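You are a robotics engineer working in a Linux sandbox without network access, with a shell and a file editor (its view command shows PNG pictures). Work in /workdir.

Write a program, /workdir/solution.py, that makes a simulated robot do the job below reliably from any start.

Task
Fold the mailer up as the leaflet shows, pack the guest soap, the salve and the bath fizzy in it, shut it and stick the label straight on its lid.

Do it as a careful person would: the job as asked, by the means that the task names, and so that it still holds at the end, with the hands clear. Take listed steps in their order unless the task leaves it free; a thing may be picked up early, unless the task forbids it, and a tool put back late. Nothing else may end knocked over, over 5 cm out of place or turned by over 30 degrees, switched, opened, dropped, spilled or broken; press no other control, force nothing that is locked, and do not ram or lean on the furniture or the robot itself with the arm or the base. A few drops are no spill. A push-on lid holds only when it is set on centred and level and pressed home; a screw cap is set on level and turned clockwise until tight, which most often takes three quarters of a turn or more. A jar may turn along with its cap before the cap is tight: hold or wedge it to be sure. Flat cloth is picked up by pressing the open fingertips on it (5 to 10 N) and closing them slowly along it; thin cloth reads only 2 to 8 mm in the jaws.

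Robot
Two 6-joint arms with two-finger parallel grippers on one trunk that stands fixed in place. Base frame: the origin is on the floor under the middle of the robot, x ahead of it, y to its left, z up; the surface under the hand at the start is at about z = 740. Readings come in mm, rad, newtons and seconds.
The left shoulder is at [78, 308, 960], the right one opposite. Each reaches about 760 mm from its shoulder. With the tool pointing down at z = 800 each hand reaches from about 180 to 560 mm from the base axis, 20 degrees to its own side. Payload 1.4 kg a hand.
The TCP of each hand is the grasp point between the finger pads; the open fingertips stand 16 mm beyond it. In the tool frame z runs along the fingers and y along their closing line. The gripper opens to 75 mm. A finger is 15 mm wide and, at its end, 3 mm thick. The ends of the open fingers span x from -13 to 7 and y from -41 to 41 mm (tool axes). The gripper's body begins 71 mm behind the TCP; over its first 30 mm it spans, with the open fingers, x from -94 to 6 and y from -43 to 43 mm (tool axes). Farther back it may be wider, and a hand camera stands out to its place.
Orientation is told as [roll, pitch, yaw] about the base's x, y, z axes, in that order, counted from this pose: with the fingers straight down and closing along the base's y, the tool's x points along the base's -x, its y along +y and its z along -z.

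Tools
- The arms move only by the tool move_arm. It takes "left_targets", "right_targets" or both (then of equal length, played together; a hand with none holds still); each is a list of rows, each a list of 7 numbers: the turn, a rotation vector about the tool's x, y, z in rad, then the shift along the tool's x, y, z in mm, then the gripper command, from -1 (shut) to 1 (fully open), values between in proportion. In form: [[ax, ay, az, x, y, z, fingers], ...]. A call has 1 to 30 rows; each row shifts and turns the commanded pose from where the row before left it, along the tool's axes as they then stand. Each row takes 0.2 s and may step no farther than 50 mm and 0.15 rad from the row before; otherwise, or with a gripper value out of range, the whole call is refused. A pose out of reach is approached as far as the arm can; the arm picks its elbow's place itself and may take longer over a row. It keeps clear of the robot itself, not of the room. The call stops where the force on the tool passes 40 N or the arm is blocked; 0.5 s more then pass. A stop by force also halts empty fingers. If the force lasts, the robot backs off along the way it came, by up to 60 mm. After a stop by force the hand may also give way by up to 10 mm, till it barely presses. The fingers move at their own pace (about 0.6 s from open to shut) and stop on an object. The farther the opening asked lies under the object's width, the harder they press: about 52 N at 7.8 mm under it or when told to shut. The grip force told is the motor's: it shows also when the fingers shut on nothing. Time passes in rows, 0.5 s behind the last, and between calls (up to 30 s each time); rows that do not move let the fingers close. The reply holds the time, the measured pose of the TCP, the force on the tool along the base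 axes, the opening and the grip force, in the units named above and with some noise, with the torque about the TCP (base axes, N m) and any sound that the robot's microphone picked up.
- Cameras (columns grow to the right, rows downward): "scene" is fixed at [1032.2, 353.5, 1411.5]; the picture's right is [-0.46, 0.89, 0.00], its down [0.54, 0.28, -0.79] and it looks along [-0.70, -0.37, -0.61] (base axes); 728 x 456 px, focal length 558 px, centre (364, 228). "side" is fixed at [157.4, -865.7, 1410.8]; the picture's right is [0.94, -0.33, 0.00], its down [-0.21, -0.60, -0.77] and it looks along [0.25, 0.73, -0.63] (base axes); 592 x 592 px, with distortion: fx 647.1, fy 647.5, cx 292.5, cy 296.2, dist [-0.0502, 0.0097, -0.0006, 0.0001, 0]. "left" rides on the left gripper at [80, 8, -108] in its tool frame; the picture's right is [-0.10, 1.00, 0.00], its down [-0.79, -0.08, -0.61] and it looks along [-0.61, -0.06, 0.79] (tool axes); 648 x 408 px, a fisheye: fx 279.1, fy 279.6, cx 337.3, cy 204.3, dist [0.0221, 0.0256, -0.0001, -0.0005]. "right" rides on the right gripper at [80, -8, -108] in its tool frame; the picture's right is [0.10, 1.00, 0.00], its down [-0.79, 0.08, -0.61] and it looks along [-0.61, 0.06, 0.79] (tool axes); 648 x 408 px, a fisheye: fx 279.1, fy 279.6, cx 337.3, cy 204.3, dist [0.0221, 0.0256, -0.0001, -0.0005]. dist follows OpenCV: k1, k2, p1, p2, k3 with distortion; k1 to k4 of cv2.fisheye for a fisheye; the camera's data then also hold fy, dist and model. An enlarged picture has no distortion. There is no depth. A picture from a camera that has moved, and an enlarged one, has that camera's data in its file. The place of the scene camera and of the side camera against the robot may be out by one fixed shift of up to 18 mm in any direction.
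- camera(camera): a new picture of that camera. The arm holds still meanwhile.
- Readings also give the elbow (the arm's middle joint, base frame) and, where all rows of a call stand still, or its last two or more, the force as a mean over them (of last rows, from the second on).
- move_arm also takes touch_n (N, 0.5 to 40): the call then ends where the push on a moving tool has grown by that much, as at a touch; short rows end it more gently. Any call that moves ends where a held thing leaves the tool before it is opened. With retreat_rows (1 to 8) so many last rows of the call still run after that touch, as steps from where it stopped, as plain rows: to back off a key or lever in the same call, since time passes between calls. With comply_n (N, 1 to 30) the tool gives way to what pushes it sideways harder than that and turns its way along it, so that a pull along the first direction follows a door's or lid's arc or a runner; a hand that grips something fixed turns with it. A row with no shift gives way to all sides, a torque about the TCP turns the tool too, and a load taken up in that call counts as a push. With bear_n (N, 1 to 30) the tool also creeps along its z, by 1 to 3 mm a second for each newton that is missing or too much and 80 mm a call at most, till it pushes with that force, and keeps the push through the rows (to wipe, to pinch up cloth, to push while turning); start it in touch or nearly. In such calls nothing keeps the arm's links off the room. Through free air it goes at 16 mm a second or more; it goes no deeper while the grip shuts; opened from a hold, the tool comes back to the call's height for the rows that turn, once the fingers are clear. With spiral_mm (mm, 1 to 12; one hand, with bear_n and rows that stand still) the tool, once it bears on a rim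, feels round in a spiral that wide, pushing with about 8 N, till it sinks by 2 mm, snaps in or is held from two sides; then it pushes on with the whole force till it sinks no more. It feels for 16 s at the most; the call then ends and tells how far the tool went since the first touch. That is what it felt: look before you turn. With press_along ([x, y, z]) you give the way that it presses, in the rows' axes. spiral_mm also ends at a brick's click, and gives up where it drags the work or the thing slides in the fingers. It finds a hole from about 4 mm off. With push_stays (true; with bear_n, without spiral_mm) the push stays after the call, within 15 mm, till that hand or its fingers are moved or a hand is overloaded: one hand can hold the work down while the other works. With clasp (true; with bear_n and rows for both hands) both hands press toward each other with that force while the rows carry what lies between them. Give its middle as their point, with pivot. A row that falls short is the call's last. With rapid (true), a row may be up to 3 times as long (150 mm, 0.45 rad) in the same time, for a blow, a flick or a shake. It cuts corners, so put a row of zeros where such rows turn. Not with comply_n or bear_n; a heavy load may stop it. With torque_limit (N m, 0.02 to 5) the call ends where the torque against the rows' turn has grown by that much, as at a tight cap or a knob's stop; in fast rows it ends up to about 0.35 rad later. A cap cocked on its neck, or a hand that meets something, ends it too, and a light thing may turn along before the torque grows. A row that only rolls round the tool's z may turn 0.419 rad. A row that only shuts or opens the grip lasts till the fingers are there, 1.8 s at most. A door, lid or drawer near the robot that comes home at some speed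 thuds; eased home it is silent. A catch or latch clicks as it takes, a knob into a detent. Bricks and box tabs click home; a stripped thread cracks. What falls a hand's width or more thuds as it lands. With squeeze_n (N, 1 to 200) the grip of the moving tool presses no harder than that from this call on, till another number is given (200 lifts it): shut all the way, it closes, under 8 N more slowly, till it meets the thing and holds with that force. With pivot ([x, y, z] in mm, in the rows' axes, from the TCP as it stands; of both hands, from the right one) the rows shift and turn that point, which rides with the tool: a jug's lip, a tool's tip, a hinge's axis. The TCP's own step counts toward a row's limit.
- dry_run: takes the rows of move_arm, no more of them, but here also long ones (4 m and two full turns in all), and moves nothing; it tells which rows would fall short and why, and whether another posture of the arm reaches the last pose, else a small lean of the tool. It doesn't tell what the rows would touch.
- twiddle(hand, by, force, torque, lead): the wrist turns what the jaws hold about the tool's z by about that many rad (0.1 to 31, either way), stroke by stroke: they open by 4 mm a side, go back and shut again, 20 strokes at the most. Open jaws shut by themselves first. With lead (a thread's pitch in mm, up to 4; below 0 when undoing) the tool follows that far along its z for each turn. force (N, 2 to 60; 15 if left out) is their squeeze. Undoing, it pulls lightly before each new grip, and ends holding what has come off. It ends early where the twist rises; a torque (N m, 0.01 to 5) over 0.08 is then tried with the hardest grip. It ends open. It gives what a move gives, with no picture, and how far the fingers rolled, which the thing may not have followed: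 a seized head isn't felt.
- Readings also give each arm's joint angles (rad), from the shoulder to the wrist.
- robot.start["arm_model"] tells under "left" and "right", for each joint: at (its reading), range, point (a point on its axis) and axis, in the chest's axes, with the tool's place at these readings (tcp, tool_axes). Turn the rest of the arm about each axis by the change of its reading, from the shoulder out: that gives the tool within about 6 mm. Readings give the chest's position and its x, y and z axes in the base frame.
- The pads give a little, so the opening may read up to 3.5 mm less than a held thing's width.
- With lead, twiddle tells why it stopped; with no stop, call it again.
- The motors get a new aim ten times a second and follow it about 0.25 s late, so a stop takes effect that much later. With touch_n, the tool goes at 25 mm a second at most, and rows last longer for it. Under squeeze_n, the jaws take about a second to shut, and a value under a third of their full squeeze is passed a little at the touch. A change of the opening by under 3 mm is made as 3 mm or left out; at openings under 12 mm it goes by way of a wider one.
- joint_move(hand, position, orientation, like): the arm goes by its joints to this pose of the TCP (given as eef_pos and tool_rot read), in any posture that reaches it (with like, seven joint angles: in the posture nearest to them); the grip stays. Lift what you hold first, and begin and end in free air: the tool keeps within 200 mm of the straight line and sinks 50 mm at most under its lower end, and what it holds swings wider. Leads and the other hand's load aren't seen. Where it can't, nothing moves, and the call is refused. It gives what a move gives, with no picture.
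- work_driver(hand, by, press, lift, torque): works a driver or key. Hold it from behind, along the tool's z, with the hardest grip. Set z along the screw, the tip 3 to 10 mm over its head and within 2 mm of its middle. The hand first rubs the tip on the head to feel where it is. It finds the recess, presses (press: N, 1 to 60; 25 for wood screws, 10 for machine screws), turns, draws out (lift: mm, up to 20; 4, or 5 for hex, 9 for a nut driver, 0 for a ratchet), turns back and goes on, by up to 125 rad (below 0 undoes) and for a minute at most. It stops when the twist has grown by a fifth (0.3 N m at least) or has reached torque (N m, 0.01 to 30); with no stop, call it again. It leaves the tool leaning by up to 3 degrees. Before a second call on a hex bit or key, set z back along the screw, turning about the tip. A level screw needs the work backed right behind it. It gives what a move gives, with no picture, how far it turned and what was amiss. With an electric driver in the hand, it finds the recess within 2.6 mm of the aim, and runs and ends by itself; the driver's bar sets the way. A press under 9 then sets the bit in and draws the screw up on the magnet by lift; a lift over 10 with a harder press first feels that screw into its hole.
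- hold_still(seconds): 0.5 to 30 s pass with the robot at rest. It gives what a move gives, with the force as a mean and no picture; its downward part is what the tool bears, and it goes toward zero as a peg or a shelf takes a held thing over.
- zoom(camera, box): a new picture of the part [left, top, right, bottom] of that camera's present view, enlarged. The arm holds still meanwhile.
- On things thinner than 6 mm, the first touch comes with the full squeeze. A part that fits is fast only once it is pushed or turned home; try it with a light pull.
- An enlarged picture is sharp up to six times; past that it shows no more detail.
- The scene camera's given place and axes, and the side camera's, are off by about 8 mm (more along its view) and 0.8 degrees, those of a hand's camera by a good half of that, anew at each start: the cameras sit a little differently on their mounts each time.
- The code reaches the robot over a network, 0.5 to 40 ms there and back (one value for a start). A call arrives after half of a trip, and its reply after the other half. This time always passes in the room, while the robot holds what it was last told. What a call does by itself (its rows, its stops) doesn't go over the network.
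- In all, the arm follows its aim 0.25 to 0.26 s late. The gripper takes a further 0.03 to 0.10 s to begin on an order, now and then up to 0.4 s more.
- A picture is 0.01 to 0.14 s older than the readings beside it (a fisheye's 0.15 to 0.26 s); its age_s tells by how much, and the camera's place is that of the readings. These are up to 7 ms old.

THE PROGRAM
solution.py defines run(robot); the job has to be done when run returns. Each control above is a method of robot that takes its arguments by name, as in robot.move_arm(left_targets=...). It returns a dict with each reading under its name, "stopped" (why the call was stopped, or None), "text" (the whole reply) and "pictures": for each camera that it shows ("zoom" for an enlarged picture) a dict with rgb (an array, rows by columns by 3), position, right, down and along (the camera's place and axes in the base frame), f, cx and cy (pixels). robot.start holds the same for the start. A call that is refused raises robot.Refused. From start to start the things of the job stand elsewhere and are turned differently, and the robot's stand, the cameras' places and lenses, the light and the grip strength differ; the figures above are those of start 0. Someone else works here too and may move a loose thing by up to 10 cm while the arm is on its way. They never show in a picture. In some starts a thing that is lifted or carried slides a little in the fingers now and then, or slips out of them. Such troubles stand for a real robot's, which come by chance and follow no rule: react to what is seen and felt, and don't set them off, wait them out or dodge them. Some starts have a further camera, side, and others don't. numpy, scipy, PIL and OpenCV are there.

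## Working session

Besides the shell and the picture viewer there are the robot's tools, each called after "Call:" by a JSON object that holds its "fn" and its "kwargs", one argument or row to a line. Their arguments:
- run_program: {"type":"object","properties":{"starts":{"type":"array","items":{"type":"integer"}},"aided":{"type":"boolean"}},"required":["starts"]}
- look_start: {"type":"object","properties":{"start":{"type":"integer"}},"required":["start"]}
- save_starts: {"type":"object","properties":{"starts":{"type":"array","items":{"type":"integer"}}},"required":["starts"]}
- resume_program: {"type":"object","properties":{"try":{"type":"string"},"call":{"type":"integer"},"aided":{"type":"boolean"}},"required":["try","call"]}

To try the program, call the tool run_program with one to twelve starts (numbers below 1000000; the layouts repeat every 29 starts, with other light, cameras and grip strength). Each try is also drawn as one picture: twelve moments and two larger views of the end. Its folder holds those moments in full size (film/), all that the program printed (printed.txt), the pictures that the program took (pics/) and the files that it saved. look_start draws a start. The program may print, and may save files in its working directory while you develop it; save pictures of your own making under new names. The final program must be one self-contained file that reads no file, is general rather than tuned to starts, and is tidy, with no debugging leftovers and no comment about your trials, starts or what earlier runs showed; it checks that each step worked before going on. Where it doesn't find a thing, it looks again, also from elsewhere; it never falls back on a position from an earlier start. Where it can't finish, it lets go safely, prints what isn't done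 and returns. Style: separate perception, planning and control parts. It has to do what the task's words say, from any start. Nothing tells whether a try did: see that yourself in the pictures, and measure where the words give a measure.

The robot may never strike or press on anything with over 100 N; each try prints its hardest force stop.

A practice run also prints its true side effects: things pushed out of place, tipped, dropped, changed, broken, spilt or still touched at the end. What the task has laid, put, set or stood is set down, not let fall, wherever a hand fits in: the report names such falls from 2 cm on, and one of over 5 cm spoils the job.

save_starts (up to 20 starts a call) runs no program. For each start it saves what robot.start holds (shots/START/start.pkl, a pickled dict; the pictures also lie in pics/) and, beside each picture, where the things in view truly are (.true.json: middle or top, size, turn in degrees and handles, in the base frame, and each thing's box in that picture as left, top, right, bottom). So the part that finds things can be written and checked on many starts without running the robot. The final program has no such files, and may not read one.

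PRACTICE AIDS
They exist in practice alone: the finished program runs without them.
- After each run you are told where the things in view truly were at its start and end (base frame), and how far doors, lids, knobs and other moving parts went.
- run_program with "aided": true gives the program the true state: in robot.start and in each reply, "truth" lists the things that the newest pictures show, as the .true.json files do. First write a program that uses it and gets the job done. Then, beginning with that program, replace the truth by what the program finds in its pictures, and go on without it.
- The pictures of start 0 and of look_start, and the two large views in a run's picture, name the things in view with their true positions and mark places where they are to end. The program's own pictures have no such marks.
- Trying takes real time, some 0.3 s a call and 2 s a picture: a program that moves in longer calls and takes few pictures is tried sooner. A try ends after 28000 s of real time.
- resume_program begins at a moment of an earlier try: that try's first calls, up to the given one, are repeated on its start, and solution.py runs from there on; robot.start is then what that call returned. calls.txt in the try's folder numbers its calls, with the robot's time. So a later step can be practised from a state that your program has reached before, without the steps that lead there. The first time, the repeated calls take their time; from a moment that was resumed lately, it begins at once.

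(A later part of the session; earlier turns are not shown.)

```bash
cd /workdir && cat src/30_view.py src/32_things.py src/40_plan.py src/42_room.py
```

```text
# ======================================================================================
# Perception
# ======================================================================================

WOOD = np.array([175, 140, 89], np.float32)
# Hues, as 100 times the logarithms of red and of blue over green.
PALETTE = (("wood", (22, -45)), ("wood", (15, -31)), ("wood", (42, -48)), ("teal", (-55, -9)),
           ("green", (-14, -28)), ("pink", (33, -17)), ("white", (3, -8)))


class View:
    """A picture with its lens, and its camera's pose (x right, y down, z along the view)."""

    def __init__(self, picture):
        self.rgb = np.asarray(picture["rgb"], np.float32)
        self.size = np.array(self.rgb.shape[1::-1])
        self.focal = np.array([picture["f"], picture.get("fy") or picture["f"]])
        self.centre = np.array([picture["cx"], picture["cy"]]) - 0.5
        self.model = picture.get("model")
        self.dist = np.array(picture.get("dist", ()), float)
        u, _, vt = np.linalg.svd(np.array([picture[k] for k in ("right", "down", "along")]).T)
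        self.pose = pose(picture["position"], u @ vt)

    def fisheye_gain(self, angle):
        return 1 + sum(k * angle ** (2 * n + 2) for n, k in enumerate(self.dist))

    def pixels(self, points):
        local = apply(inverse(self.pose), points)
        if self.model == "fisheye":
            radius = np.linalg.norm(local[..., :2], axis=-1, keepdims=True) + 1e-9
            angle = np.arctan2(radius, local[..., 2:])
            flat = local[..., :2] / radius * angle * self.fisheye_gain(np.minimum(angle, 1.5))
        else:
            flat = local[..., :2] / np.maximum(local[..., 2:], 1.0)
            if self.dist.any():
                k1, k2, p1, p2, k3 = self.dist
                r2 = np.minimum((flat ** 2).sum(-1, keepdims=True), 1.5)
                flat = (flat * (1 + k1 * r2 + k2 * r2 ** 2 + k3 * r2 ** 3
                                + 2 * (flat @ (p2, p1))[..., None]) + r2 * (p2, p1))
        return self.centre + self.focal * flat

    def local_rays(self, pixels):
        flat = (np.asarray(pixels, float).reshape(-1, 2) - self.centre) / self.focal
        if self.model == "fisheye":
            radius = np.linalg.norm(flat, axis=1, keepdims=True) + 1e-9
            angle = radius
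            for _ in range(12):
                angle = radius / self.fisheye_gain(angle)
            return np.c_[flat / radius * np.sin(angle), np.cos(angle)]
        if self.dist.any():
            flat = cv2.undistortPoints(flat[:, None], np.eye(3), self.dist)[:, 0]
        return unit(np.c_[flat, np.ones(len(flat))])

    def on_level(self, pixels, z):
        """Where the rays through these pixels meet the level plane at height z."""
        rays = self.local_rays(pixels) @ self.pose[:3, :3].T
        return self.pose[:3, 3] + rays * ((z - self.pose[2, 3]) / np.minimum(rays[:, 2:], -0.02))

    def shows(self, pixels, border=3):
        inside = ((pixels >= border) & (pixels < self.size - border)).all(-1)
        if self.model == "fisheye":
            inside &= np.linalg.norm((pixels - self.centre) / self.focal, axis=-1) < 1.13
        return inside

    def colours(self):
        """The name of each pixel's colour."""
        rgb = cv2.GaussianBlur(self.rgb, (0, 0), 0.8) + 4
        hues = 100 * np.log(rgb[..., ::2] / rgb[..., 1:2])
        names, centres = zip(*PALETTE)
        colours = np.array(names)[cdist(hues.reshape(-1, 2), centres).argmin(1)].reshape(hues.shape[:2])
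        colours[(colours == "white") & (rgb[..., 1] < 128)] = "grey"
        colours[rgb[..., 1] < np.where(np.isin(colours, ("grey", "wood")), 55, 22)] = "black"
        return colours

    def evidence(self, inside, outside):
        """1 where a pixel has a colour of the thing, -1 where it has one of its background."""
        return np.isin(self.colours, inside.split()).astype(np.float32) - np.isin(self.colours, outside.split())


def sample(image, pixels):
    """Interpolated values of an image at a two-dimensional array of pixels."""
    pixels = np.asarray(pixels, np.float32)
    return cv2.remap(image, pixels[..., 0], pixels[..., 1], cv2.INTER_LINEAR)


def is_teal(rgb):
    red, green, blue = np.moveaxis(rgb, -1, 0)
    return (green > 1.2 * red) & (blue > 1.12 * red) & (green - red > 9) & (blue > 0.8 * green)


def is_wood(rgb):
    red, green, blue = np.moveaxis(rgb, -1, 0)
    return (red > 1.25 * blue) & (red > 1.03 * green) & (green > 1.05 * blue) & (red > 45)


def white_balance(view):
    """The gains that give the wooden table its usual colour in a camera's pictures."""
    pixels = view.pixels(table_grid(10)[30:58, 35:115])
    colours = sample(view.rgb, pixels)[view.shows(pixels)]
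    return WOOD / np.median(np.vstack([WOOD, colours[is_wood(colours)]]), 0)


class Outline:
    """Signed distance from the edge of the flat blank, in the box frame."""

    ORIGIN, SCALE = np.array([-330, -220]), 4

    def __init__(self):
        mask = np.zeros((620 * self.SCALE, 660 * self.SCALE), np.uint8)
        shapes = [(panel.outline, 1) for panel in PANELS.values()] + [(slot, 0) for slot in SLOTS]
        for shape, value in shapes:
            corners = np.round((shape - self.ORIGIN) * self.SCALE * 16).astype(np.int32)
            cv2.fillPoly(mask, [corners], value, shift=4)
        inside, outside = (cv2.distanceTransform(m, cv2.DIST_L2, 0) for m in (mask, 1 - mask))
        self.field = cv2.GaussianBlur(np.where(mask, 1 - inside, outside), (0, 0), 1) / self.SCALE

    def distance(self, points):
        cells = (points[..., :2] - self.ORIGIN) * self.SCALE
        return ndimage.map_coordinates(self.field, [cells[..., 1], cells[..., 0]], order=1,
                                       mode="nearest", output=float)


OUTLINE = Outline()


def table_grid(step, z=TABLE_Z):
    x, y = np.meshgrid(np.arange(0, 900, step), np.arange(-750, 750, step), indexing="ij")
    return np.stack([x, y, np.full(x.shape, z)], -1).astype(float)


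def find_shape(views, colours, distance, height=0.0, yaws=(0,), allowed=lambda x, y: True):
    """Where, roughly, a level shape lies that has this signed distance function, and how well it shows (up to 1)."""
    step, half = 5, 60
    grid = table_grid(step, TABLE_Z + height)
    votes, weights = 0.0, 1e-3
    for view in views:
        pixels, rays = view.pixels(grid), grid - view.pose[:3, 3]
        weight = view.shows(pixels) * view.focal.prod() * np.abs(rays[..., 2]) / np.linalg.norm(rays, axis=-1) ** 3
        votes, weights = votes + weight * sample(view.evidence(*colours), pixels), weights + weight
    votes = np.pad(votes / weights, half).astype(np.float32)
    offsets = step * np.stack(np.mgrid[-half:half + 1, -half:half + 1], -1)
    best = (None, -np.inf)
    for yaw in yaws:
        distances = distance(offsets @ on_table(0, 0, yaw)[:2, :2])
        inside, around = distances < 0, (distances > 5) & (distances < 25)
        template = (inside / inside.sum() - around / around.sum()).astype(np.float32) / 2
        scores = cv2.matchTemplate(votes, template, cv2.TM_CCORR) * allowed(grid[..., 0], grid[..., 1])
        cell = np.unravel_index(scores.argmax(), scores.shape)
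        if scores[cell] > best[1]:
            best = (on_table(*grid[cell][:2], yaw), scores[cell])
    return best


def find_blank(views):
    return find_shape(views, ("teal", "wood"), OUTLINE.distance, yaws=range(-180, 180, 3))[0]


def same_blank(first, second):
    """Whether the blank lies at the same place in two pictures of a fixed camera."""
    before, after = (view.evidence("teal", "wood") for view in (first, second))
    return (before * after < 0).sum() < 0.02 * (before > 0).sum()


def fingertip_ray(views, mount):
    """The direction in which a hand's camera sees the corner of its shut fingers, which are dark in every picture."""
    view = views[0]
    window = view.pixels(apply(view.pose @ inverse(mount), TIP_CORNER)) + np.mgrid[-30:30:0.25, -30:30:0.25].T
    brightest = np.max([sample(view.rgb[..., 1], window) for view in views], 0)
    dark = window[brightest < np.percentile(brightest, (3, 75)).mean()]
    top = dark[:, 1].min()
    return view.local_rays((dark[dark[:, 1] < top + 3, 0].mean(), top))[0]


def teal_borders(view):
    """Subpixel points where teal card ends against the wooden table."""
    image = cv2.GaussianBlur(view.rgb, (0, 0), 0.6)
    teal = is_teal(image).astype(np.uint8)
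    contours = [c[:, 0] for c in cv2.findContours(teal, cv2.RETR_LIST, cv2.CHAIN_APPROX_NONE)[0]
                if len(c) > 30]
    if not contours:
        return np.zeros((0, 2))
    points = np.vstack(contours)
    slope = np.stack(np.gradient(cv2.GaussianBlur(teal.astype(np.float32), (0, 0), 1.5))[::-1], -1)
    normals = -unit(slope[points[:, 1], points[:, 0]])
    steps = np.arange(-4, 9.01, 0.5)
    colours = sample(image, points[:, None] + steps[:, None] * normals[:, None])
    beyond = colours[:, -4:].mean(1)
    cool = colours[..., 1:].sum(-1) - colours[..., 0] * (beyond[:, 1:].sum(-1) / (beyond[:, 0] + 1e-3))[:, None]
    cool /= np.maximum(cool[:, :3].mean(1, keepdims=True), 1.0)
    rows, cross = np.arange(len(points)), np.argmax(cool < 0.5, 1)
    before, after = cool[rows, cross - 1], cool[rows, cross]
    shift = steps[cross - 1] + 0.5 * (before - 0.5) / np.maximum(before - after, 1e-6)
    return (points + shift[:, None] * normals)[is_wood(beyond) & (cross > 3) & (cross < 14)]


def locate_camera(view, blank):
    """The camera's pose in the frame of the flat blank, or None if the outline does not fit."""
    borders = teal_borders(view)
    if len(borders) < 200:
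        return None
    rays, guess = view.local_rays(borders), inverse(blank) @ view.pose
    reach = np.linalg.norm(guess[:3, 3])

    def moved(x):
        return pose(guess[:3, 3] + x[:3], rotation(x[3:] / reach) @ guess[:3, :3])

    def misfit(x, stiffness):
        camera = moved(x)
        directions = rays @ camera[:3, :3].T
        ranges = (CARD - camera[2, 3]) / np.minimum(directions[:, 2], -0.05)
        distances = OUTLINE.distance(camera[:3, 3] + directions * ranges[:, None])
        return np.r_[distances * np.median(ranges) / ranges, stiffness * x]

    x = np.zeros(6)
    for tolerance, stiffness in ((10, 1), (3, 0.3), (1, 0.03), (0.4, 0.003)):
        x = least_squares(misfit, x, loss="cauchy", f_scale=tolerance, args=(stiffness,),
                          max_nfev=30).x
    fitting = np.abs(misfit(x, 0)[:-6]) < 1.2
    return moved(x) if fitting.sum() > 200 and fitting.mean() > 0.55 else None


def rim(corners, z, step=12.0):
    """Points along a level polygon, so close that a fisheye doesn't bend the lines between them."""
    corners = np.asarray(corners, float)
    points = np.vstack([np.linspace(a, b, 1 + int(np.linalg.norm(b - a) / step), endpoint=False)
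                        for a, b in zip(corners, np.roll(corners, -1, 0))])
    return np.c_[points, np.full(len(points), z)]


def rectangle(x, y):
    return [(x, y), (-x, y), (-x, -y), (x, -y)]


class Silhouette:
    """Tells how well a body, given as rims, covers what has its colours in some pictures."""

    def __init__(self, views, colours):
        self.views = [(view, view.evidence(*colours)) for view in views]

    def covered(self, rims):
        points, ends = np.vstack(rims), np.cumsum([len(points) for points in rims])[:-1]
        for view, evidence in self.views:
            mask = np.zeros(evidence.shape, np.uint8)
            for pixels in np.split(np.round(16 * view.pixels(points)).astype(np.int32), ends):
                cv2.fillPoly(mask, [pixels], 1, shift=4)
            yield evidence[mask.view(bool)]

    def score(self, rims):
        return sum(values.sum() for values in self.covered(rims))

    def share(self, rims):
        """How much of what the body covers, but for what hides it, has its colours."""
        values = np.concatenate(list(self.covered(rims)))
        return (values > 0).sum() / max(np.count_nonzero(values), len(values) / 3, 100)


def climb(merit, start, steps, halvings=4):
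    """The top of a function, found by steps along each axis that get ever shorter."""
    best, top = np.array(start, float), merit(np.array(start, float))
    for scale in 0.5 ** np.arange(halvings + 1):
        origin = None
        while origin is not best:
            origin = best
            for step in [*np.diag(steps), *-np.diag(steps), None]:
                trial = 2 * best - origin if step is None else best + scale * step
                value = merit(trial)
                if value > top:
                    best, top = trial, value
    return best


def moved(frame, x, y, turn):
    return frame @ pose((x, y, 0), rotation((0, 0, np.radians(turn))))


DISC = arc(0, 0, 24, 0, 345, 24)
LOOKS = {"guest soap": (("pink white grey", "wood"), [rim(rectangle(35, 24), z) for z in range(0, 25, 3)]),
         "salve": (("white grey", "wood"), [rim(DISC, 22)]),
         "bath fizzy": (("green", "wood"), [rim(DISC, z) for z in range(1, 23, 3)]),
         "label": (("white", "wood grey black"), [rim(rectangle(30, 45), 0)])}


def fit_thing(views, name, guess, turns=(0,)):
    """A good's or the label's frame, from its outline near a guess; None if it doesn't show there."""
    colours, rims = LOOKS[name]
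    silhouette = Silhouette(views, colours)

    def body(change):
        return [apply(moved(guess, *change), points) for points in rims]

    def merit(change):
        return silhouette.score(body(change))

    steps = (8, 8, 8 * (name in ("guest soap", "label")))
    best = max((climb(merit, (0, 0, turn), steps) for turn in turns), key=merit)
    return moved(guess, *best) if silhouette.share(body(best)) > 0.7 else None


def find_goods(views):
    """The frames of those goods that the pictures show on the tray's side of the table."""
    goods = {}
    for name, colour, radius in (("bath fizzy", "green", 22), ("guest soap", "pink", 40), ("salve", "white", 20)):
        def allowed(x, y):
            spans = [np.hypot(x - frame[0, 3], y - frame[1, 3]) for frame in goods.values()]
            return np.all([y > 0, y < 520, x > 130, x < 780, *((span > 40) & (span < 260) for span in spans)], 0)

        guess, _ = find_shape(views, (colour, "wood"), lambda points: np.linalg.norm(points, axis=-1) - radius,
                              TRAY_FLOOR + 20, allowed=allowed)
        frame = fit_thing(views, name, guess @ pose((0, 0, TRAY_FLOOR)), (0, 45, 90, 135) if name == "guest soap" else (0,))
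        if frame is not None:
            goods[name] = frame
    return goods


def find_label(views):
    guess, _ = find_shape(views, ("white", "grey black"), lambda points: box_distance(points, 0, (30, 45)),
                          LABEL_HEIGHT, range(-150, -29, 10), lambda x, y: (y < -200) & (y > -650) & (x > 200) & (x < 730))
    frame = fit_thing(views, "label", guess @ pose((0, 0, LABEL_HEIGHT)))
    return {} if frame is None else {"label": frame}


def find_leaflet(views, blank):
    """The frame at the foot of the white board that stands behind the blank."""
    far = apply(blank, PANELS["tuck"].samples)[:, 0].max()
    return find_shape(views, ("white grey", "wood"), lambda points: box_distance(points, (0, 15), (205, 15)),
                      yaws=range(-110, -69, 2), allowed=lambda x, y: (x > far - 20) & (np.abs(y - blank[1, 3]) < 250))[0]


# ======================================================================================
# Planning
# ======================================================================================

OVERFOLD = 142.0    # card that is held this far over springs back to nearly square
SETTING_TIME = 5.0  # s for which a crease is held bent
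DRAG_EXCESS = 1.3   # fingertips creep on the card that they drag
THRUST = 12.0       # N against a cut edge, so that friction can lift it
ELBOW_ROOM = 25.0   # what an arm keeps free around it on its way
FORK = 40.0         # opening of a hand that has one finger under a panel and one over it


def sprung_back(degrees):
    """Where a crease comes to rest after it was held at this angle."""
    return 0.61 * degrees - 3.5


def grip(position, heading=-90.0, lean=(0.0, 0.0)):
    """A fingertip pose.

    With the fingers straight down, `heading` is the direction (degrees from X) in which the
    camera stands out; the hand is then leant over its tips by `lean` degrees towards X and Y.
    """
    upright = np.array([[cosd(heading), sind(heading), 0], [sind(heading), -cosd(heading), 0],
                        [0, 0, -1]]).T
    return pose(position, rotation(np.radians([-lean[1], lean[0], 0])) @ upright)


def rest_pose(hand):
    return grip((290, -SIDE[hand] * 310, TABLE_Z + 220), 180)


def survey_poses(hand, blank):
    """Varied poses from which a hand's camera sees most of the flat blank."""
    side = SIDE[hand]
    x, y, _ = apply(blank, (0, 30, 0))
    frame = on_table(np.clip(x, 320, 420), y, -90)
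    wishes = [(0, 30, 150, 0, (0, 0)), (60, 20, 105, 0, (40, 0)), (90, -10, 105, 60, (35, -10)),
              (0, -10, 115, 110, (10, 10)), (-40, 10, 105, 50, (-15, 0)), (0, 40, 110, 10, (0, -25)),
              (90, 30, 105, -50, (15, -10)), (60, 0, 110, -30, (20, 20)), (-30, 10, 105, 20, (30, 10))]
    poses = []
    for aside, ahead, up, turn, lean in wishes:
        for back in range(0, 200, 20):
            wish = frame @ grip((side * (aside + back), ahead - 0.6 * back, up), -90 + side * turn,
                                (side * lean[0], lean[1]))
            if joint_margin(hand, wish) > 0.2:
                poses.append(wish)
                break
    return poses


def viewing_pose(room, hand, point, obstacles, height=150):
    """A pose, about this far over the table, from which a hand's camera looks down on a point."""
    def merit(choice):
        back, turn, pitch = choice
        tip = tip_for(*choice)
        space = min(room.margin(hand, tip), gap_between(arm_balls(hand, joint_angles(hand, tip), 0.0), obstacles))
        off_axis = np.degrees(np.arccos(unit(apply(inverse(tip), point) - (85, 0, -124)) @ (-0.3, 0, 0.95)))
        return 3 * min(space, 25) - back / 10 - abs(turn) / 10 - max(off_axis - 8, 0)

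    def tip_for(back, turn, pitch):
        heading = homeward + turn
        direction = np.array([cosd(heading), sind(heading)])
        return grip((*point[:2] + back * direction, TABLE_Z + height), heading, pitch * direction)

    homeward = np.degrees(np.arctan2(*(SHOULDER * (1, SIDE[hand], 1) - point)[1::-1]))
    return tip_for(*max(itertools.product(range(-40, 241, 40), (0, -45, 45, -90, 90), range(-20, 31, 10)), key=merit))


HAND_BALLS = np.array([(86, -8, -131, 21), (40, -8, -135, 8), (-50, 0, -58, 14), (-44, 0, -135, 30),
                       (-44, 0, -175, 34), *((x, y, -92, 14) for x in (-84, -44, -4) for y in (-33, 33))])
FINGER_BALLS = np.array([(0, 0, -5, 6), (-6, 0, -18, 11), (-4, 4, -38, 10), (-29, 4, -38, 10), (-6, 10, -62, 14),
                         (-42, 8, -60, 14), (-75, 10, -74, 14)])


def arm_balls(hand, angles, opening=None, bare=0.0):
    """Balls (x, y, z, radius) that fill an arm; with an opening also its fingers, but for `bare` mm."""
    tip, joints, axes = arm_chain(angles)
    balls = HAND_BALLS if opening is None else np.vstack(
        [HAND_BALLS] + [(FINGER_BALLS + (0, opening / 2, 0, 0)) * (1, side, 1, 1) for side in (-1, 1)])
    balls = balls[balls[:, 2] < -bare]
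    forearm = joints[3] + np.outer((0, 60, 120, 180), rotation(FOREARM_BEND * axes[2]) @ unit(joints[2] - joints[3]))
    centres = np.vstack([apply(tip, balls[:, :3]), joints[4] - 58 * axes[4], joints[2], forearm])
    return np.c_[centres * (1, SIDE[hand], 1), np.r_[balls[:, 3], 38, 45, 46, 36, 36, 36]]


def mailer_points(angles):
    frames = panel_frames(angles)
    return np.vstack([apply(frames[name], panel.samples) for name, panel in PANELS.items()])


def mailer_balls(box, angles):
    """Small balls that cover the mailer."""
    return np.pad(apply(box, mailer_points(angles)), ((0, 0), (0, 1)), constant_values=CARD)


def other_arm_balls(hand, tip, opening):
    """Balls round an arm as the other one has to see it: the robot keeps its arms well apart."""
    return arm_balls(hand, joint_angles(hand, tip), opening) + (0, 0, 0, 10)


def gap_between(balls, others):
    return (cdist(balls[:, :3], others[:, :3]) - balls[:, 3:] - others[:, 3]).min()


def box_distance(points, centre, half):
    beyond = np.abs(points - centre) - half
    return np.linalg.norm(np.maximum(beyond, 0), axis=-1) + np.minimum(beyond.max(-1), 0)


class Room:
    """What stands around the mailer, as blocks: each a frame, a middle in it and half its size."""

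    def __init__(self):
        self.blocks = {"trunk": (np.eye(4), (0, 0, 821), (157, 440, 33)),
                       "unexplored": (on_table(0, 0, 0), 0, (2000, 2000, 70))}
        self.table_edge = 0.0

    def furnish(self, label, goods, leaflet):
        """The label lies on its feeder, and the goods on a tray beyond which the arms don't go."""
        soap, salve, fizzy = (goods[name][:2, 3] for name in GOODS)
        tray = on_table(*(0.4 * soap + 0.3 * salve + 0.3 * fizzy), np.degrees(np.arctan2(*(soap - fizzy)[::-1])) - 106)
        limit = max(410, *apply(tray, [(x, y, 0) for x in (-85, 85) for y in (-110, 110)])[:, 1] + 20)
        self.blocks = {"trunk": self.blocks["trunk"], "tray": (tray, 0, (85, 110, 15)),
                       "feeder": (label, (0, 38, -LABEL_HEIGHT), (60, 60, 76)), "label": (label, 0, (30, 45, 1)),
                       "leaflet": (leaflet @ turn_about((0, 0, 0), RIGHTWARD, -20), (0, 200, 0), (900, 200, 400)),
                       "beyond": (on_table(0, limit + 500, 0), 0, (2000, 500, 2000))}
        self.blocks |= {name: (goods[name], 0, size) for name, size in GOODS.items()}

    def clearance(self, points):
        return np.min([box_distance((points - frame[:3, 3]) @ frame[:3, :3], middle, half)
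                       for frame, middle, half in self.blocks.values()], 0)

    def free(self, balls):
        return (np.minimum(self.clearance(balls[:, :3]), balls[:, 2] - TABLE_Z) - balls[:, 3]).min()

    def margin(self, hand, tip, opening=None):
        """How much room (mm) an arm has at this pose; a degree to a joint's end counts as 2 mm."""
        angles = joint_angles(hand, tip)
        ends = 2 * np.degrees(np.r_[angles - JOINT_LOW, JOINT_HIGH - angles].min())
        if ends < 0:
            return ends - separation(as_right(hand, arm_chain(angles)[0]), tip)[0]
        if opening is not None:
            ends = min(ends, self.clearance(finger_edges(tip, opening)).min() + 10)
        return min(self.free(arm_balls(hand, angles)), ends)

    def route(self, hand, start, goal, opening, obstacles):
        """Poses on a short way through the joints' space that keeps off the room and the obstacles."""
        def clearance(angles):
            balls = arm_balls(hand, angles, opening)
            return min(self.free(balls), gap_between(balls, obstacles))

        def steps(*corners):
            return np.vstack([np.linspace(a, b, 2 + int(np.abs((b - a) * JOINT_LEVER).max() / 18))[1:]
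                              for a, b in zip(corners, corners[1:])])

        first, last = (joint_angles(hand, within_reach(hand, tip)) for tip in (start, goal))
        at_first, at_last = clearance(first), clearance(last)
        detours = np.random.default_rng(0).normal(size=(150, 6)) * np.linspace(0, 160, 150)[:, None] / JOINT_LEVER
        best, shortfall = None, np.inf
        for detour in detours:
            way = steps(first, *(np.clip(first + share * (last - first) + detour, JOINT_LOW + 0.1, JOINT_HIGH - 0.05)
                                 for share in (0.2, 0.8)), last)
            count, worst = np.arange(len(way)), 0.0
            wanted = np.minimum(ELBOW_ROOM, np.minimum(at_first + 2 * count, at_last + 2 * count[::-1]) - 2)
            for index in np.argsort(count % 5, kind="stable"):
                worst = max(worst, wanted[index] - clearance(way[index]))
                if worst >= shortfall:
                    break
            else:
                best, shortfall = way, worst
                if worst == 0:
                    break
        return [as_right(hand, arm_chain(angles)[0]) for angles in best[-3::-2][::-1]] + [goal]
```

```bash
cd /workdir && cat src/45_folds.py src/46_goods.py src/47_pack.py
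```

```text
# The strokes below are laid out in the box frame for the right hand; `for_hand` mirrors them.

class Waypoint:
    """Where a hand is to be, how far open, and with what force (N) it is to push there.

    With `finger`, the position is that of the inner face of the finger that lies in that direction.
    """

    def __init__(self, position, heading, lean=(0, 0), opening=0.0, force=(0, 0, 0), finger=None):
        self.pose = grip(position, heading, lean)
        if finger is not None:
            self.pose = self.pose @ pose((0, -np.sign(self.pose[:3, 1] @ finger) * opening / 2, 0))
        self.opening = opening
        self.force = np.array(force, float)

    def but(self, shift=(0, 0, 0), back=0.0, **changes):
        """A copy that is shifted, drawn back along the fingers, or otherwise changed."""
        result = copy.copy(self)
        vars(result).update(changes)
        result.pose = pose(shift) @ result.pose @ pose((0, 0, -back))
        return result

    def against(self, direction, newtons=0.0):
        """A copy whose fingertips' foremost corner in that direction, not their middle, is there."""
        reach = np.abs(np.asarray(direction) @ self.pose[:3, :2]) @ (TIP_WIDTH / 2, TIP_THICKNESS)
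        return self.but(-reach * np.asarray(direction), force=newtons * np.asarray(direction))


def for_hand(hand, stroke):
    if hand == "right":
        return stroke
    flip = np.diag([-1.0, 1.0, 1.0, 1.0])
    return [step.but(pose=flip @ step.pose @ MIRROR, force=flip[:3, :3] @ step.force) for step in stroke]


def placed(frame, stroke):
    return [step.but(pose=frame @ step.pose) for step in stroke]


def pushing_panel(name, spot, angles, heading, lean, newtons=0.0):
    """Shut fingertips on the outer face of a panel, at a spot given as in the flat blank."""
    frame = panel_frames(angles)[name]
    return Waypoint(apply(frame, (*spot, 0)), heading, lean).against(frame[:3, 2], newtons)


def pin_down(spot, heading, lean, against=(0, 0)):
    """A fingertip comes down on the flat card and keeps it from sliding."""
    touch = Waypoint((*spot, CARD), heading, lean).against(DOWN)
    stroke = [touch.but((0, 0, 70)), touch.but((0, 0, 6)), touch.but(force=15 * DOWN)]
    return stroke + any(against) * [touch.but(force=20 * DOWN + 6 * np.array([*against, 0]))]


def plan_pin(room, hand, box, spots, obstacles, against=(0, 0)):
    """The most upright pin, on the earliest of these spots, that leaves the arm enough room."""
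    def merit(choice):
        rank, heading, *lean = choice
        above, low = (box @ step.pose for step in for_hand(hand, pin_down(spots[rank], heading, lean)[:2]))
        angles = joint_angles(hand, low)
        space = min(room.margin(hand, above), room.margin(hand, low), gap_between(arm_balls(hand, angles), obstacles),
                    gap_between(arm_balls(hand, angles, 0.0, 30), obstacles) + 8)
        return min(space, 22) - 0.1 * np.hypot(*lean) - 0.01 * abs(heading) - 2 * rank

    rank, heading, *lean = max(itertools.product(range(len(spots)), range(-90, 31, 15), range(0, 49, 8),
                                                        range(-32, 9, 8)), key=merit)
    return pin_down(spots[rank], heading, lean, against)


def drag(hand, motion, spot, heading, *lean):
    """A fingertip presses on the mailer and takes part in this motion of it over the table."""
    touch = Waypoint(spot, heading, lean).against(DOWN)
    way = place_of(motion) * (SIDE[hand], 1, SIDE[hand]) * DRAG_EXCESS
    poses = [moved(np.eye(4), *share * way) @ touch.pose for share in np.linspace(0, 1, 5)]
    pull = 6 * (DOWN + 0.6 * unit(poses[-1][:3, 3] - poses[0][:3, 3]))
    end = touch.but(pose=poses[-1])
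    return ([touch.but((0, 0, 70)), touch.but((0, 0, 6)), touch.but(force=6 * DOWN)]
            + [touch.but(pose=p, force=pull) for p in poses] + [end.but((0, 0, 6)), end.but((0, 0, 80))])


def plan_drag(room, box, goal):
    """For each hand, its stroke in a drag by both, as near the blank's middle as leaves them room."""
    def options(hand, spot):
        for heading, *lean in itertools.product(range(-120, 1, 30), (0, 10, 25), (-20, -8, 8, 24)):
            stroke = drag(hand, inverse(box) @ goal, spot, heading, *lean)
            tips = [box @ step.pose for step in for_hand(hand, stroke[:2] + stroke[-2:])]
            yield (min(25, *(room.margin(hand, tip) for tip in tips)) - np.hypot(*lean) / 10, stroke,
                   [arm_balls(hand, joint_angles(hand, tip), 0.0) for tip in tips[1:3]])

    def pairs():
        for rank, spot in enumerate((72, y, CARD) for y in (20, 85, 170)):
            best = [sorted(options(hand, spot), key=lambda option: -option[0])[:20] for hand in HANDS]
            for left, right in itertools.product(*best):
                gap = min(35, *map(gap_between, left[2], right[2]))
                yield left[0] + right[0] + gap - 3 * rank, {"left": left[1], "right": right[1]}

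    return max(pairs(), key=lambda pair: pair[0])[1]


def bracing_flap(angle, thrust=THRUST, press=0.0):
    """One finger presses against the flap's cut edge, so that friction takes the flap along."""
    along = cosd(angle) * RIGHTWARD - sind(angle) * DOWN
    return Waypoint((87, 172, 0.5) + 48 * along, -90, (11, 0), FORK, press * DOWN - thrust * along, finger=RIGHTWARD)


def brace_flap():
    """The fingertip, firmly on the table, slides up to the flat flap."""
    beside = bracing_flap(0, 0).but((4, 0, 0))
    return [beside.but((0, 0, 60)), beside.but((0, 0, 5)), *3 * [beside.but(force=13 * DOWN)],
            *(bracing_flap(0, thrust, 13) for thrust in (3, 6, 9, THRUST))]


def lift_flap():
    """The strokes that bend the braced flap up, and that let it back."""
    return ([bracing_flap(0, THRUST, press) for press in range(12, 0, -1)] + [*map(bracing_flap, range(0, 46, 9))],
            [bracing_flap(34), bracing_flap(22), bracing_flap(18, 4), bracing_flap(18, -2)])


def scoop_flap():
    """One finger goes in under the bent-up flap."""
    def fork(x, z, lean):
        return Waypoint((x, 175, z), -90, (lean, 0), FORK, finger=RIGHTWARD)

    return [fork(146, 20, 25), fork(143, 3, 35), fork(124, 3, 38), fork(112, 11, 40), fork(103, 16, 40)]


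def holding_flap(wall, flap, slant, opening=0.0, newtons=0.0):
    """Fingers round a lid flap; at no slant they come from the side, at 90 degrees from the tuck."""
    spot = np.array([107, 175, CARD / 2])
    frames = panel_frames({"back": wall, "right flap": flap})
    flat = Waypoint(spot, -90, (90, 0), opening, newtons * frames["back"][:3, 2])
    return flat.but(pose=frames["right flap"] @ turn_about(spot, (0, 0, 1), slant) @ flat.pose)


def swing_lid(start, end, opening=0.0, effort=1 / 36):
    """The hand on the flap goes from one (wall, flap, slant) to another."""
    return [holding_flap(*hold, opening, effort * hold[0]) for hold in np.linspace(start, end, 8)]


def has_room(room, hand, box, stroke, least=14):
    return all(room.margin(hand, box @ step.pose) > least for step in for_hand(hand, stroke))


def plan_heave(room, hand, box, goal):
    """The holds with which a hand takes the flat lid, bends it up, lets it rest and, at `goal`, leans it back."""
    for wall, slant, flap in itertools.product(range(94, 50, -4), range(-10, 55, 4), range(40, -1, -8)):
        bent = np.array([wall, flap, slant])
        if has_room(room, hand, box, [holding_flap(*bent)]):
            for flat in ((0, first, slant) for first in range(50, 66, 5)):
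                slack, leant = (flat + (bent - flat) * (sprung_back(wall) - less) / wall for less in (0, 25))
                slack[1] = 25
                if (has_room(room, hand, box, swing_lid(flat, bent))
                        and has_room(room, hand, goal, swing_lid(slack, leant))):
                    return flat, bent, slack, leant
    raise Failure("the lid's flap is out of reach")


def plan_second_heave(room, hand, box):
    """The holds with which a hand takes the half-raised lid, bends it over, flattens the flap and lets it rest."""
    for wall, last, slant, flap in itertools.product(range(116, 80, -4), range(76, 89, 4), range(22, 51, 4), (24, 32, 40)):
        start, bent, slack = (56, flap, slant), (wall, -7, slant), (last, 0, slant)
        if has_room(room, hand, box, leave_flap(slack) + swing_lid(bent, slack) + swing_lid(start, bent), 10):
            return start, bent, slack
    raise Failure("the back wall can't be bent over here")


def leave_flap(hold):
    return [holding_flap(*hold, 50).but(back=back) for back in (0, 45)]


def catch_front_wall():
    """One finger presses the raised wall down to a known height, the other goes in under its edge."""
    def fork(y, z, opening, lean=25):
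        return Waypoint((66, y, z), 0, (10, -lean), opening, finger=FORWARD)

    return [fork(-124, 85, 65), fork(-126, 17, 48), fork(-100, 12, 44), fork(-96, 17, 24), fork(-82, 32, 8),
            fork(-74, 38, 0)]


def holding_front(angle, radius=36.0, opening=0.0, x=60.0, slant=34.0):
    """Fingers that pinch the front wall from above, their tips `radius` from its crease."""
    spot = np.array([x, -56.5 - radius, CARD / 2])
    flat = Waypoint(spot, 0, (0, -90), opening)
    return flat.but(pose=panel_frames({"front": angle})["front"] @ turn_about(spot, (0, 0, 1), slant) @ flat.pose)


def anchor_front_wall(angle):
    """The half-raised wall is held down on the table, by a hand that leans away from the lid."""
    return holding_front(angle, 42, 0, 66, 14).but(force=4 * DOWN)


def pushing_front_ear(wall, ear):
    heading, *lean = (np.interp(ear, (-25, 142), ends) for ends in ((-45, 0), (30, 16), (-5, 0)))
    return pushing_panel("right front ear", (133, -84), {"front": wall, "right front ear": ear}, heading, lean,
                         max(ear, 0) / 75)


def pushing_back_ear(wall, ear, name="right back ear", spot=(134, 89)):
    heading, *lean = (np.interp(ear, (-25, 50, 142), values) for values in
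                      ((-95, -78, -10 - 1.3 * wall), (38, 38, 46), (30 - 0.4 * wall, -30, -30)))
    return pushing_panel(name, spot, {"back": wall, name: ear}, heading, lean, max(ear, 0) / 75)


def pushing_flap(wall, flap):
    step = pushing_back_ear(wall, flap, "right flap", (124, 178))
    return step.but(force=3.5 * step.force)


def fold_ear(name, wall, degrees):
    """The stroke that pushes a wall's ear or the lid's flap round, and the one that leaves it."""
    push = functools.partial({"front": pushing_front_ear, "back": pushing_back_ear, "lid": pushing_flap}[name], wall)
    approach = [(25, -15, 60)] if name == "front" else [(45, 0, 60), (25, 0, 5)]
    slack = sprung_back(degrees) - 25
    clear = push(slack).but((0, 0, 25), back=30)
    return ([*map(push(-25).but, approach), *map(push, np.linspace(-25, degrees, 9))],
            [*map(push, np.linspace(degrees, slack, 4)), clear, clear.but((30, 0, 50))])


def bridging_ears(wall, newtons=0.0):
    """The rear finger's slanting edge lies on the back ear's; with the wall up the other lies on the front ear's."""
    spot = apply(panel_frames({"back": wall, "right back ear": 90})["right back ear"], (138, 101, CARD / 2))
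    step = Waypoint(spot - (0, 4, 0), -180, (47, 0), 24, newtons * DOWN, finger=-FORWARD)
    return step.but(pose=step.pose @ pose((22, 0, 15)))


def stand_back_wall(wall):
    """The fingers follow the back ear down and forward, till they bear on both ears."""
    return [bridging_ears(wall).but((20, 0, 40)), bridging_ears(wall).but((0, 0, 5))] + [
        bridging_ears(angle, newtons) for angle, newtons in np.linspace((wall, 4), (87, 9), 5)] + [bridging_ears(87, 16)]


def holding_ears(opening=0.0):
    """Fingers that pinch the ends of both ears."""
    return Waypoint((95, 4, 6), -90, (0, -28), opening)


def take_ears():
    return [holding_ears(56).but(back=60), holding_ears(56), holding_ears(8), holding_ears()]


def inner_wall(outer, bend):
    return panel_frames({"right outer": outer, "right top": bend / 2, "right inner": bend / 2})["right inner"]


def holding_wing(outer, bend, opening=0.0):
    """Fingers that pinch the wing's free end."""
    flat = Waypoint((200, 0, CARD / 2), -90, (90, 0), opening)
    slant = turn_about(flat.pose[:3, 3], DOWN, outer / 3.5)
    return flat.but(pose=inner_wall(outer, bend) @ slant @ flat.pose, force=-RIGHTWARD * outer / 30)


def scoop_wing():
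    """One finger goes in under the wing's bent-up end."""
    def fork(x, z, lean):
        return Waypoint((x, 0, z), -90, (lean, 0), FORK, finger=RIGHTWARD)

    return [fork(230, 60, 28), fork(230, 12, 28), fork(204, 9, 34), fork(197, 16, 38),
            holding_wing(12, 42, 14), holding_wing(12, 42)]


def raise_wing():
    return [holding_wing(outer, bend) for outer, bend in np.linspace((12, 42), (92, 8), 7)]


def leave_wing():
    slack = holding_wing(56, 18).but(force=np.zeros(3))
    return [holding_wing(74, 14), slack, slack.but(opening=20), slack.but(back=32, opening=20)]


def roll_wing():
    """The inner finger pushes the wing up and over, till it stands between the fingers like a roof."""
    def lead(outer, bend, lean, opening, reach=35):
        return Waypoint(apply(inner_wall(outer, bend), (163 + reach, -22, 0)), -90, (lean, -21), opening,
                        finger=-RIGHTWARD)

    return [lead(35, 15, 20, 0, 74), lead(35, 15, 25, 0), lead(53, 22, 25, 30), lead(72, 45, 25, 55),
            lead(82, 70, 28, 58), lead(82, 100, 28, 58), lead(84, 108, 26, 48),
            lead(89, 120, 18, 40, 36), lead(90, 140, 5, 33, 39)]


def squeeze_wing():
    """The fingers close the roof into a double wall without dragging its tabs on the floor."""
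    return [Waypoint((x, -22, z), -90, (lean, -21), opening, finger=-RIGHTWARD)
            for x, z, lean, opening in ((74, 20, -5, 29), (80, 22, -2, 22), (86, 24, 1, 15), (90, 24, 2, DOUBLE_WALL))]


def holding_side(newtons=0.0, rock=0.0):
    """Fingers that pinch a double wall and push it down."""
    return Waypoint((94.5, -22, 22), -90, (0, rock - 21), 0.0, newtons * DOWN)


def take_side():
    around = holding_side().but(opening=30)
    return [around.but(back=80), around, holding_side()]


def pressing_side(newtons):
    """Shut fingertips come down on top of a double wall."""
    touch = Waypoint((95, -10, 61), -30, (0, -8))
    return [touch.but((0, 0, 35)), touch.but((0, 0, 5)), touch.but(force=newtons * DOWN)]


def holding_tuck(lid, tuck, slant, radius=12.0, opening=0.0):
    """Fingers that pinch the tuck, their tips `radius` from its crease: below zero they clamp the lid, too."""
    spot = np.array([32, 223 + radius, CARD / 2])
    flat = Waypoint(spot, 0, (0, 90), opening)
    frame = panel_frames({"back": 89, "lid": lid, "tuck": tuck})["tuck"]
    return flat.but(pose=frame @ turn_about(spot, DOWN, slant) @ flat.pose)


def clamp_tuck():
    around = holding_tuck(0, 0, 22, -12, 40)
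    return [around.but(back=75), around, around.but(opening=0.0), around.but(opening=0.0, force=5 * DOWN)]


def straddling_tuck(lid, tuck, opening, lean):
    """The front finger is on the tuck, the other one behind the lid."""
    frame = panel_frames({"back": 89, "lid": lid, "tuck": tuck})["tuck"]
    return Waypoint(apply(frame, (36, 265, 0)), 0, (15, lean), opening, finger=FORWARD)


def steadying_lid(opening=0.0):
    """Fingers that pinch a folded flap from the front, below the tuck's way."""
    return holding_flap(89, 92, 22, opening).but((0, -8, -22))


def roll_tuck():
    """The front finger pushes the half-bent tuck round, till tuck and lid stand between the fingers like a roof."""
    steps = [straddling_tuck(*step) for step in ((0, 44, 50, -28), (2, 70, 60, -24), (3, 100, 60, -18),
                                                 (3, 125, 55, -10), (3, 150, 35, -7))]
    return [steps[0].but((0, 8, 12), back=15), *steps]


def pressing_lid(lid, radius, opening=0.0, lean=0.0, newtons=0.0):
    """The rear finger is on the lid, `radius` from its hinge."""
    spot = apply(panel_frames({"back": 89, "lid": lid})["lid"], (30, 114.3 + radius, 0))
    return Waypoint(spot, 0, (12, lean), opening, newtons * DOWN, finger=-FORWARD)


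def lower_lid():
    """The lid is swung down by that roof, and the tuck let go only once it is inside the front wall."""
    roof = roll_tuck()[-1]
    swing = [roof.but(pose=turn_about((0, 56.5, 59.3), RIGHTWARD, angle) @ roof.pose, force=3 * DOWN)
             for angle in (12, 28, 42)]
    return swing + [pressing_lid(*step) for step in (
        (62, 72, 32, -48, 3), (78, 72, 32, -46, 5), (79, 74, 33, -30, 5), (79, 76, 38, -14, 5), (80, 78, 48, 0, 5),
        (91, 80, 48, 0, 6), (91, 80, 48, 0, 22))]


BERTHS = ((0, (33, 33)), (54, (0, 20)), (-53, (15, 28)))   # x in the box, and the pitches that fit there
FINGER_OUTLINE = np.array([(0, -6, 6, 2.5), (29, -34, 6, 7.5), (57, -61, 6, 19), (70, -94, 6, 24)])
FINGER_EDGES = np.array([(x, y, -up) for a, b in zip(FINGER_OUTLINE, FINGER_OUTLINE[1:])
                         for up, rear, front, thickness in np.linspace(a, b, 5) for x in (rear, front) for y in (0, thickness)])


def finger_edges(tip, opening):
    """Points along the edges of both fingers."""
    return apply(tip, np.vstack([(FINGER_EDGES + (0, opening / 2, 0)) * (1, side, 1) for side in (-1, 1)]))


def distance_from_good(points, name, frame):
    local = apply(inverse(frame), points)
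    if name != "guest soap":
        local = np.c_[np.hypot(*local[:, :2].T), np.zeros(len(local)), local[:, 2]]
    return box_distance(local, 0, GOODS[name]).min()


def holding_good(foot, heading, pitch):
    """The fingertip pose for a good that stands at `foot`; the hand leans to its camera's side."""
    return grip(np.add(foot, (0, 0, 15)), heading, pitch * np.array([cosd(heading), sind(heading)])) @ pose((2, 0, 7))


def plan_pick(room, hand, name, goods, pitches, obstacles):
    """The fingertip pose of the best hold on a good, and the nearest pitch within `pitches`."""
    def option(heading, pitch):
        tip, allowed = goods[name] @ holding_good((0, 0, 0), heading, pitch), np.clip(pitch, *pitches)
        space = min(12, room.margin(hand, tip) / 2, room.margin(hand, pose((0, 0, 70)) @ tip) / 2)
        if space > 0:
            space = min(space, gap_between(arm_balls(hand, joint_angles(hand, tip), 70), obstacles),
                        *(distance_from_good(finger_edges(tip, 70), *good) for good in goods.items() if good[0] != name))
        return min(space, 4 * space - 12) - abs(pitch - allowed) / 4 - abs(pitch) / 100, tip, allowed

    return max((option(heading, pitch) for heading in range(0, 360, 180 if name == "guest soap" else 15)
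                for pitch in range(-10, 51, 5)), key=lambda choice: choice[0])[1:]


def setting_down(x, pitch):
    """The soap goes in the middle and a tin at either side, tipped so that the wrist clears the lid."""
    if x == 0:
        return Waypoint((0, 0, 0), 0).but(pose=holding_good((0, 4, CARD), -90, pitch))
    foot = np.array([x, 8, CARD + 4])
    return Waypoint((0, 0, 0), 0).but(pose=turn_about(foot, RIGHTWARD, 10) @ holding_good(foot, 0, pitch))


LABEL_HALF = np.array([30.0, 45.0])
LABEL_SPOT = pose((21, 0, 60))


def holding_label(tilt, slant, heading, opening=0.0):
    """Fingers round the near end of a label that lies at the origin; they bend that end up by `tilt`."""
    spot = np.array([slant / 4, -33, 0])
    flat = Waypoint(spot, heading, (0, -90), opening)
    return flat.but(pose=turn_about((0, -22, 0), RIGHTWARD, -tilt) @ turn_about(spot, -DOWN, slant) @ flat.pose)


def plan_label(room, label, box):
    """The room (mm) that the right arm has, and its holds on the label at the feeder and on the lid."""
    def best_hold(frame, *turn):
        def merit(tilt):
            step = holding_label(tilt, *turn)
            return min(22, *(room.margin("right", frame @ s.pose) for s in (step, step.but((0, -25, 5))))) - tilt / 4

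        return max((merit(tilt), (tilt, *turn)) for tilt in range(24, 55, 6))

    options = [(best_hold(label, *turn), best_hold(box @ LABEL_SPOT, *turn))
               for turn in itertools.product(range(-40, 41, 10), (0, 180))]
    (first, take), (second, lay) = max(options, key=lambda holds: holds[0][0] + holds[1][0])
    return min(first + take[0] / 4, second + lay[0] / 4), take, lay


def take_label(hold):
    around = holding_label(*hold, 28).but((0, -2, -5))
    pinch = holding_label(*hold).but((0, 0, 2))
    return [around.but((0, -30, 8)), around, pinch, pinch, pinch.but((0, 0, 25)), pinch.but((0, -5, 75))]


def lay_label(hold):
    """The hanging label's far end meets the lid first, and the rest is rolled down from there."""
    pinch = holding_label(*hold)
    origin = pinch.but(-pinch.pose[:3, 3] * (0, 1, 1))
    stroke = [origin.but((0, 45 - 77.5 * cosd(slope), 77.5 * sind(slope))) for slope in np.linspace(hold[0] + 16, 9, 6)]
    return [stroke[0].but((0, 0, 25)), *stroke]


def dab(y):
    """The left hand's fingertips press the label down at one spot."""
    touch = Waypoint(apply(LABEL_SPOT, (0, y, 1)) * (-1, 1, 1), -60, (28, 0))
    return [touch.but((0, 0, 10)), touch.but(force=10 * DOWN), touch.but(force=10 * DOWN), touch.but((0, 0, 10))]


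def nudge():
    """A push on the end of the front wall turns the shut box a little."""
    touch = Waypoint((85, -62, 30), 0, (10, -20))
    return [touch.but(shift) for shift in ((0, -20, 60), (0, -15, 0), (0, 25, 0), (0, -10, 0), (0, -20, 60))]
```

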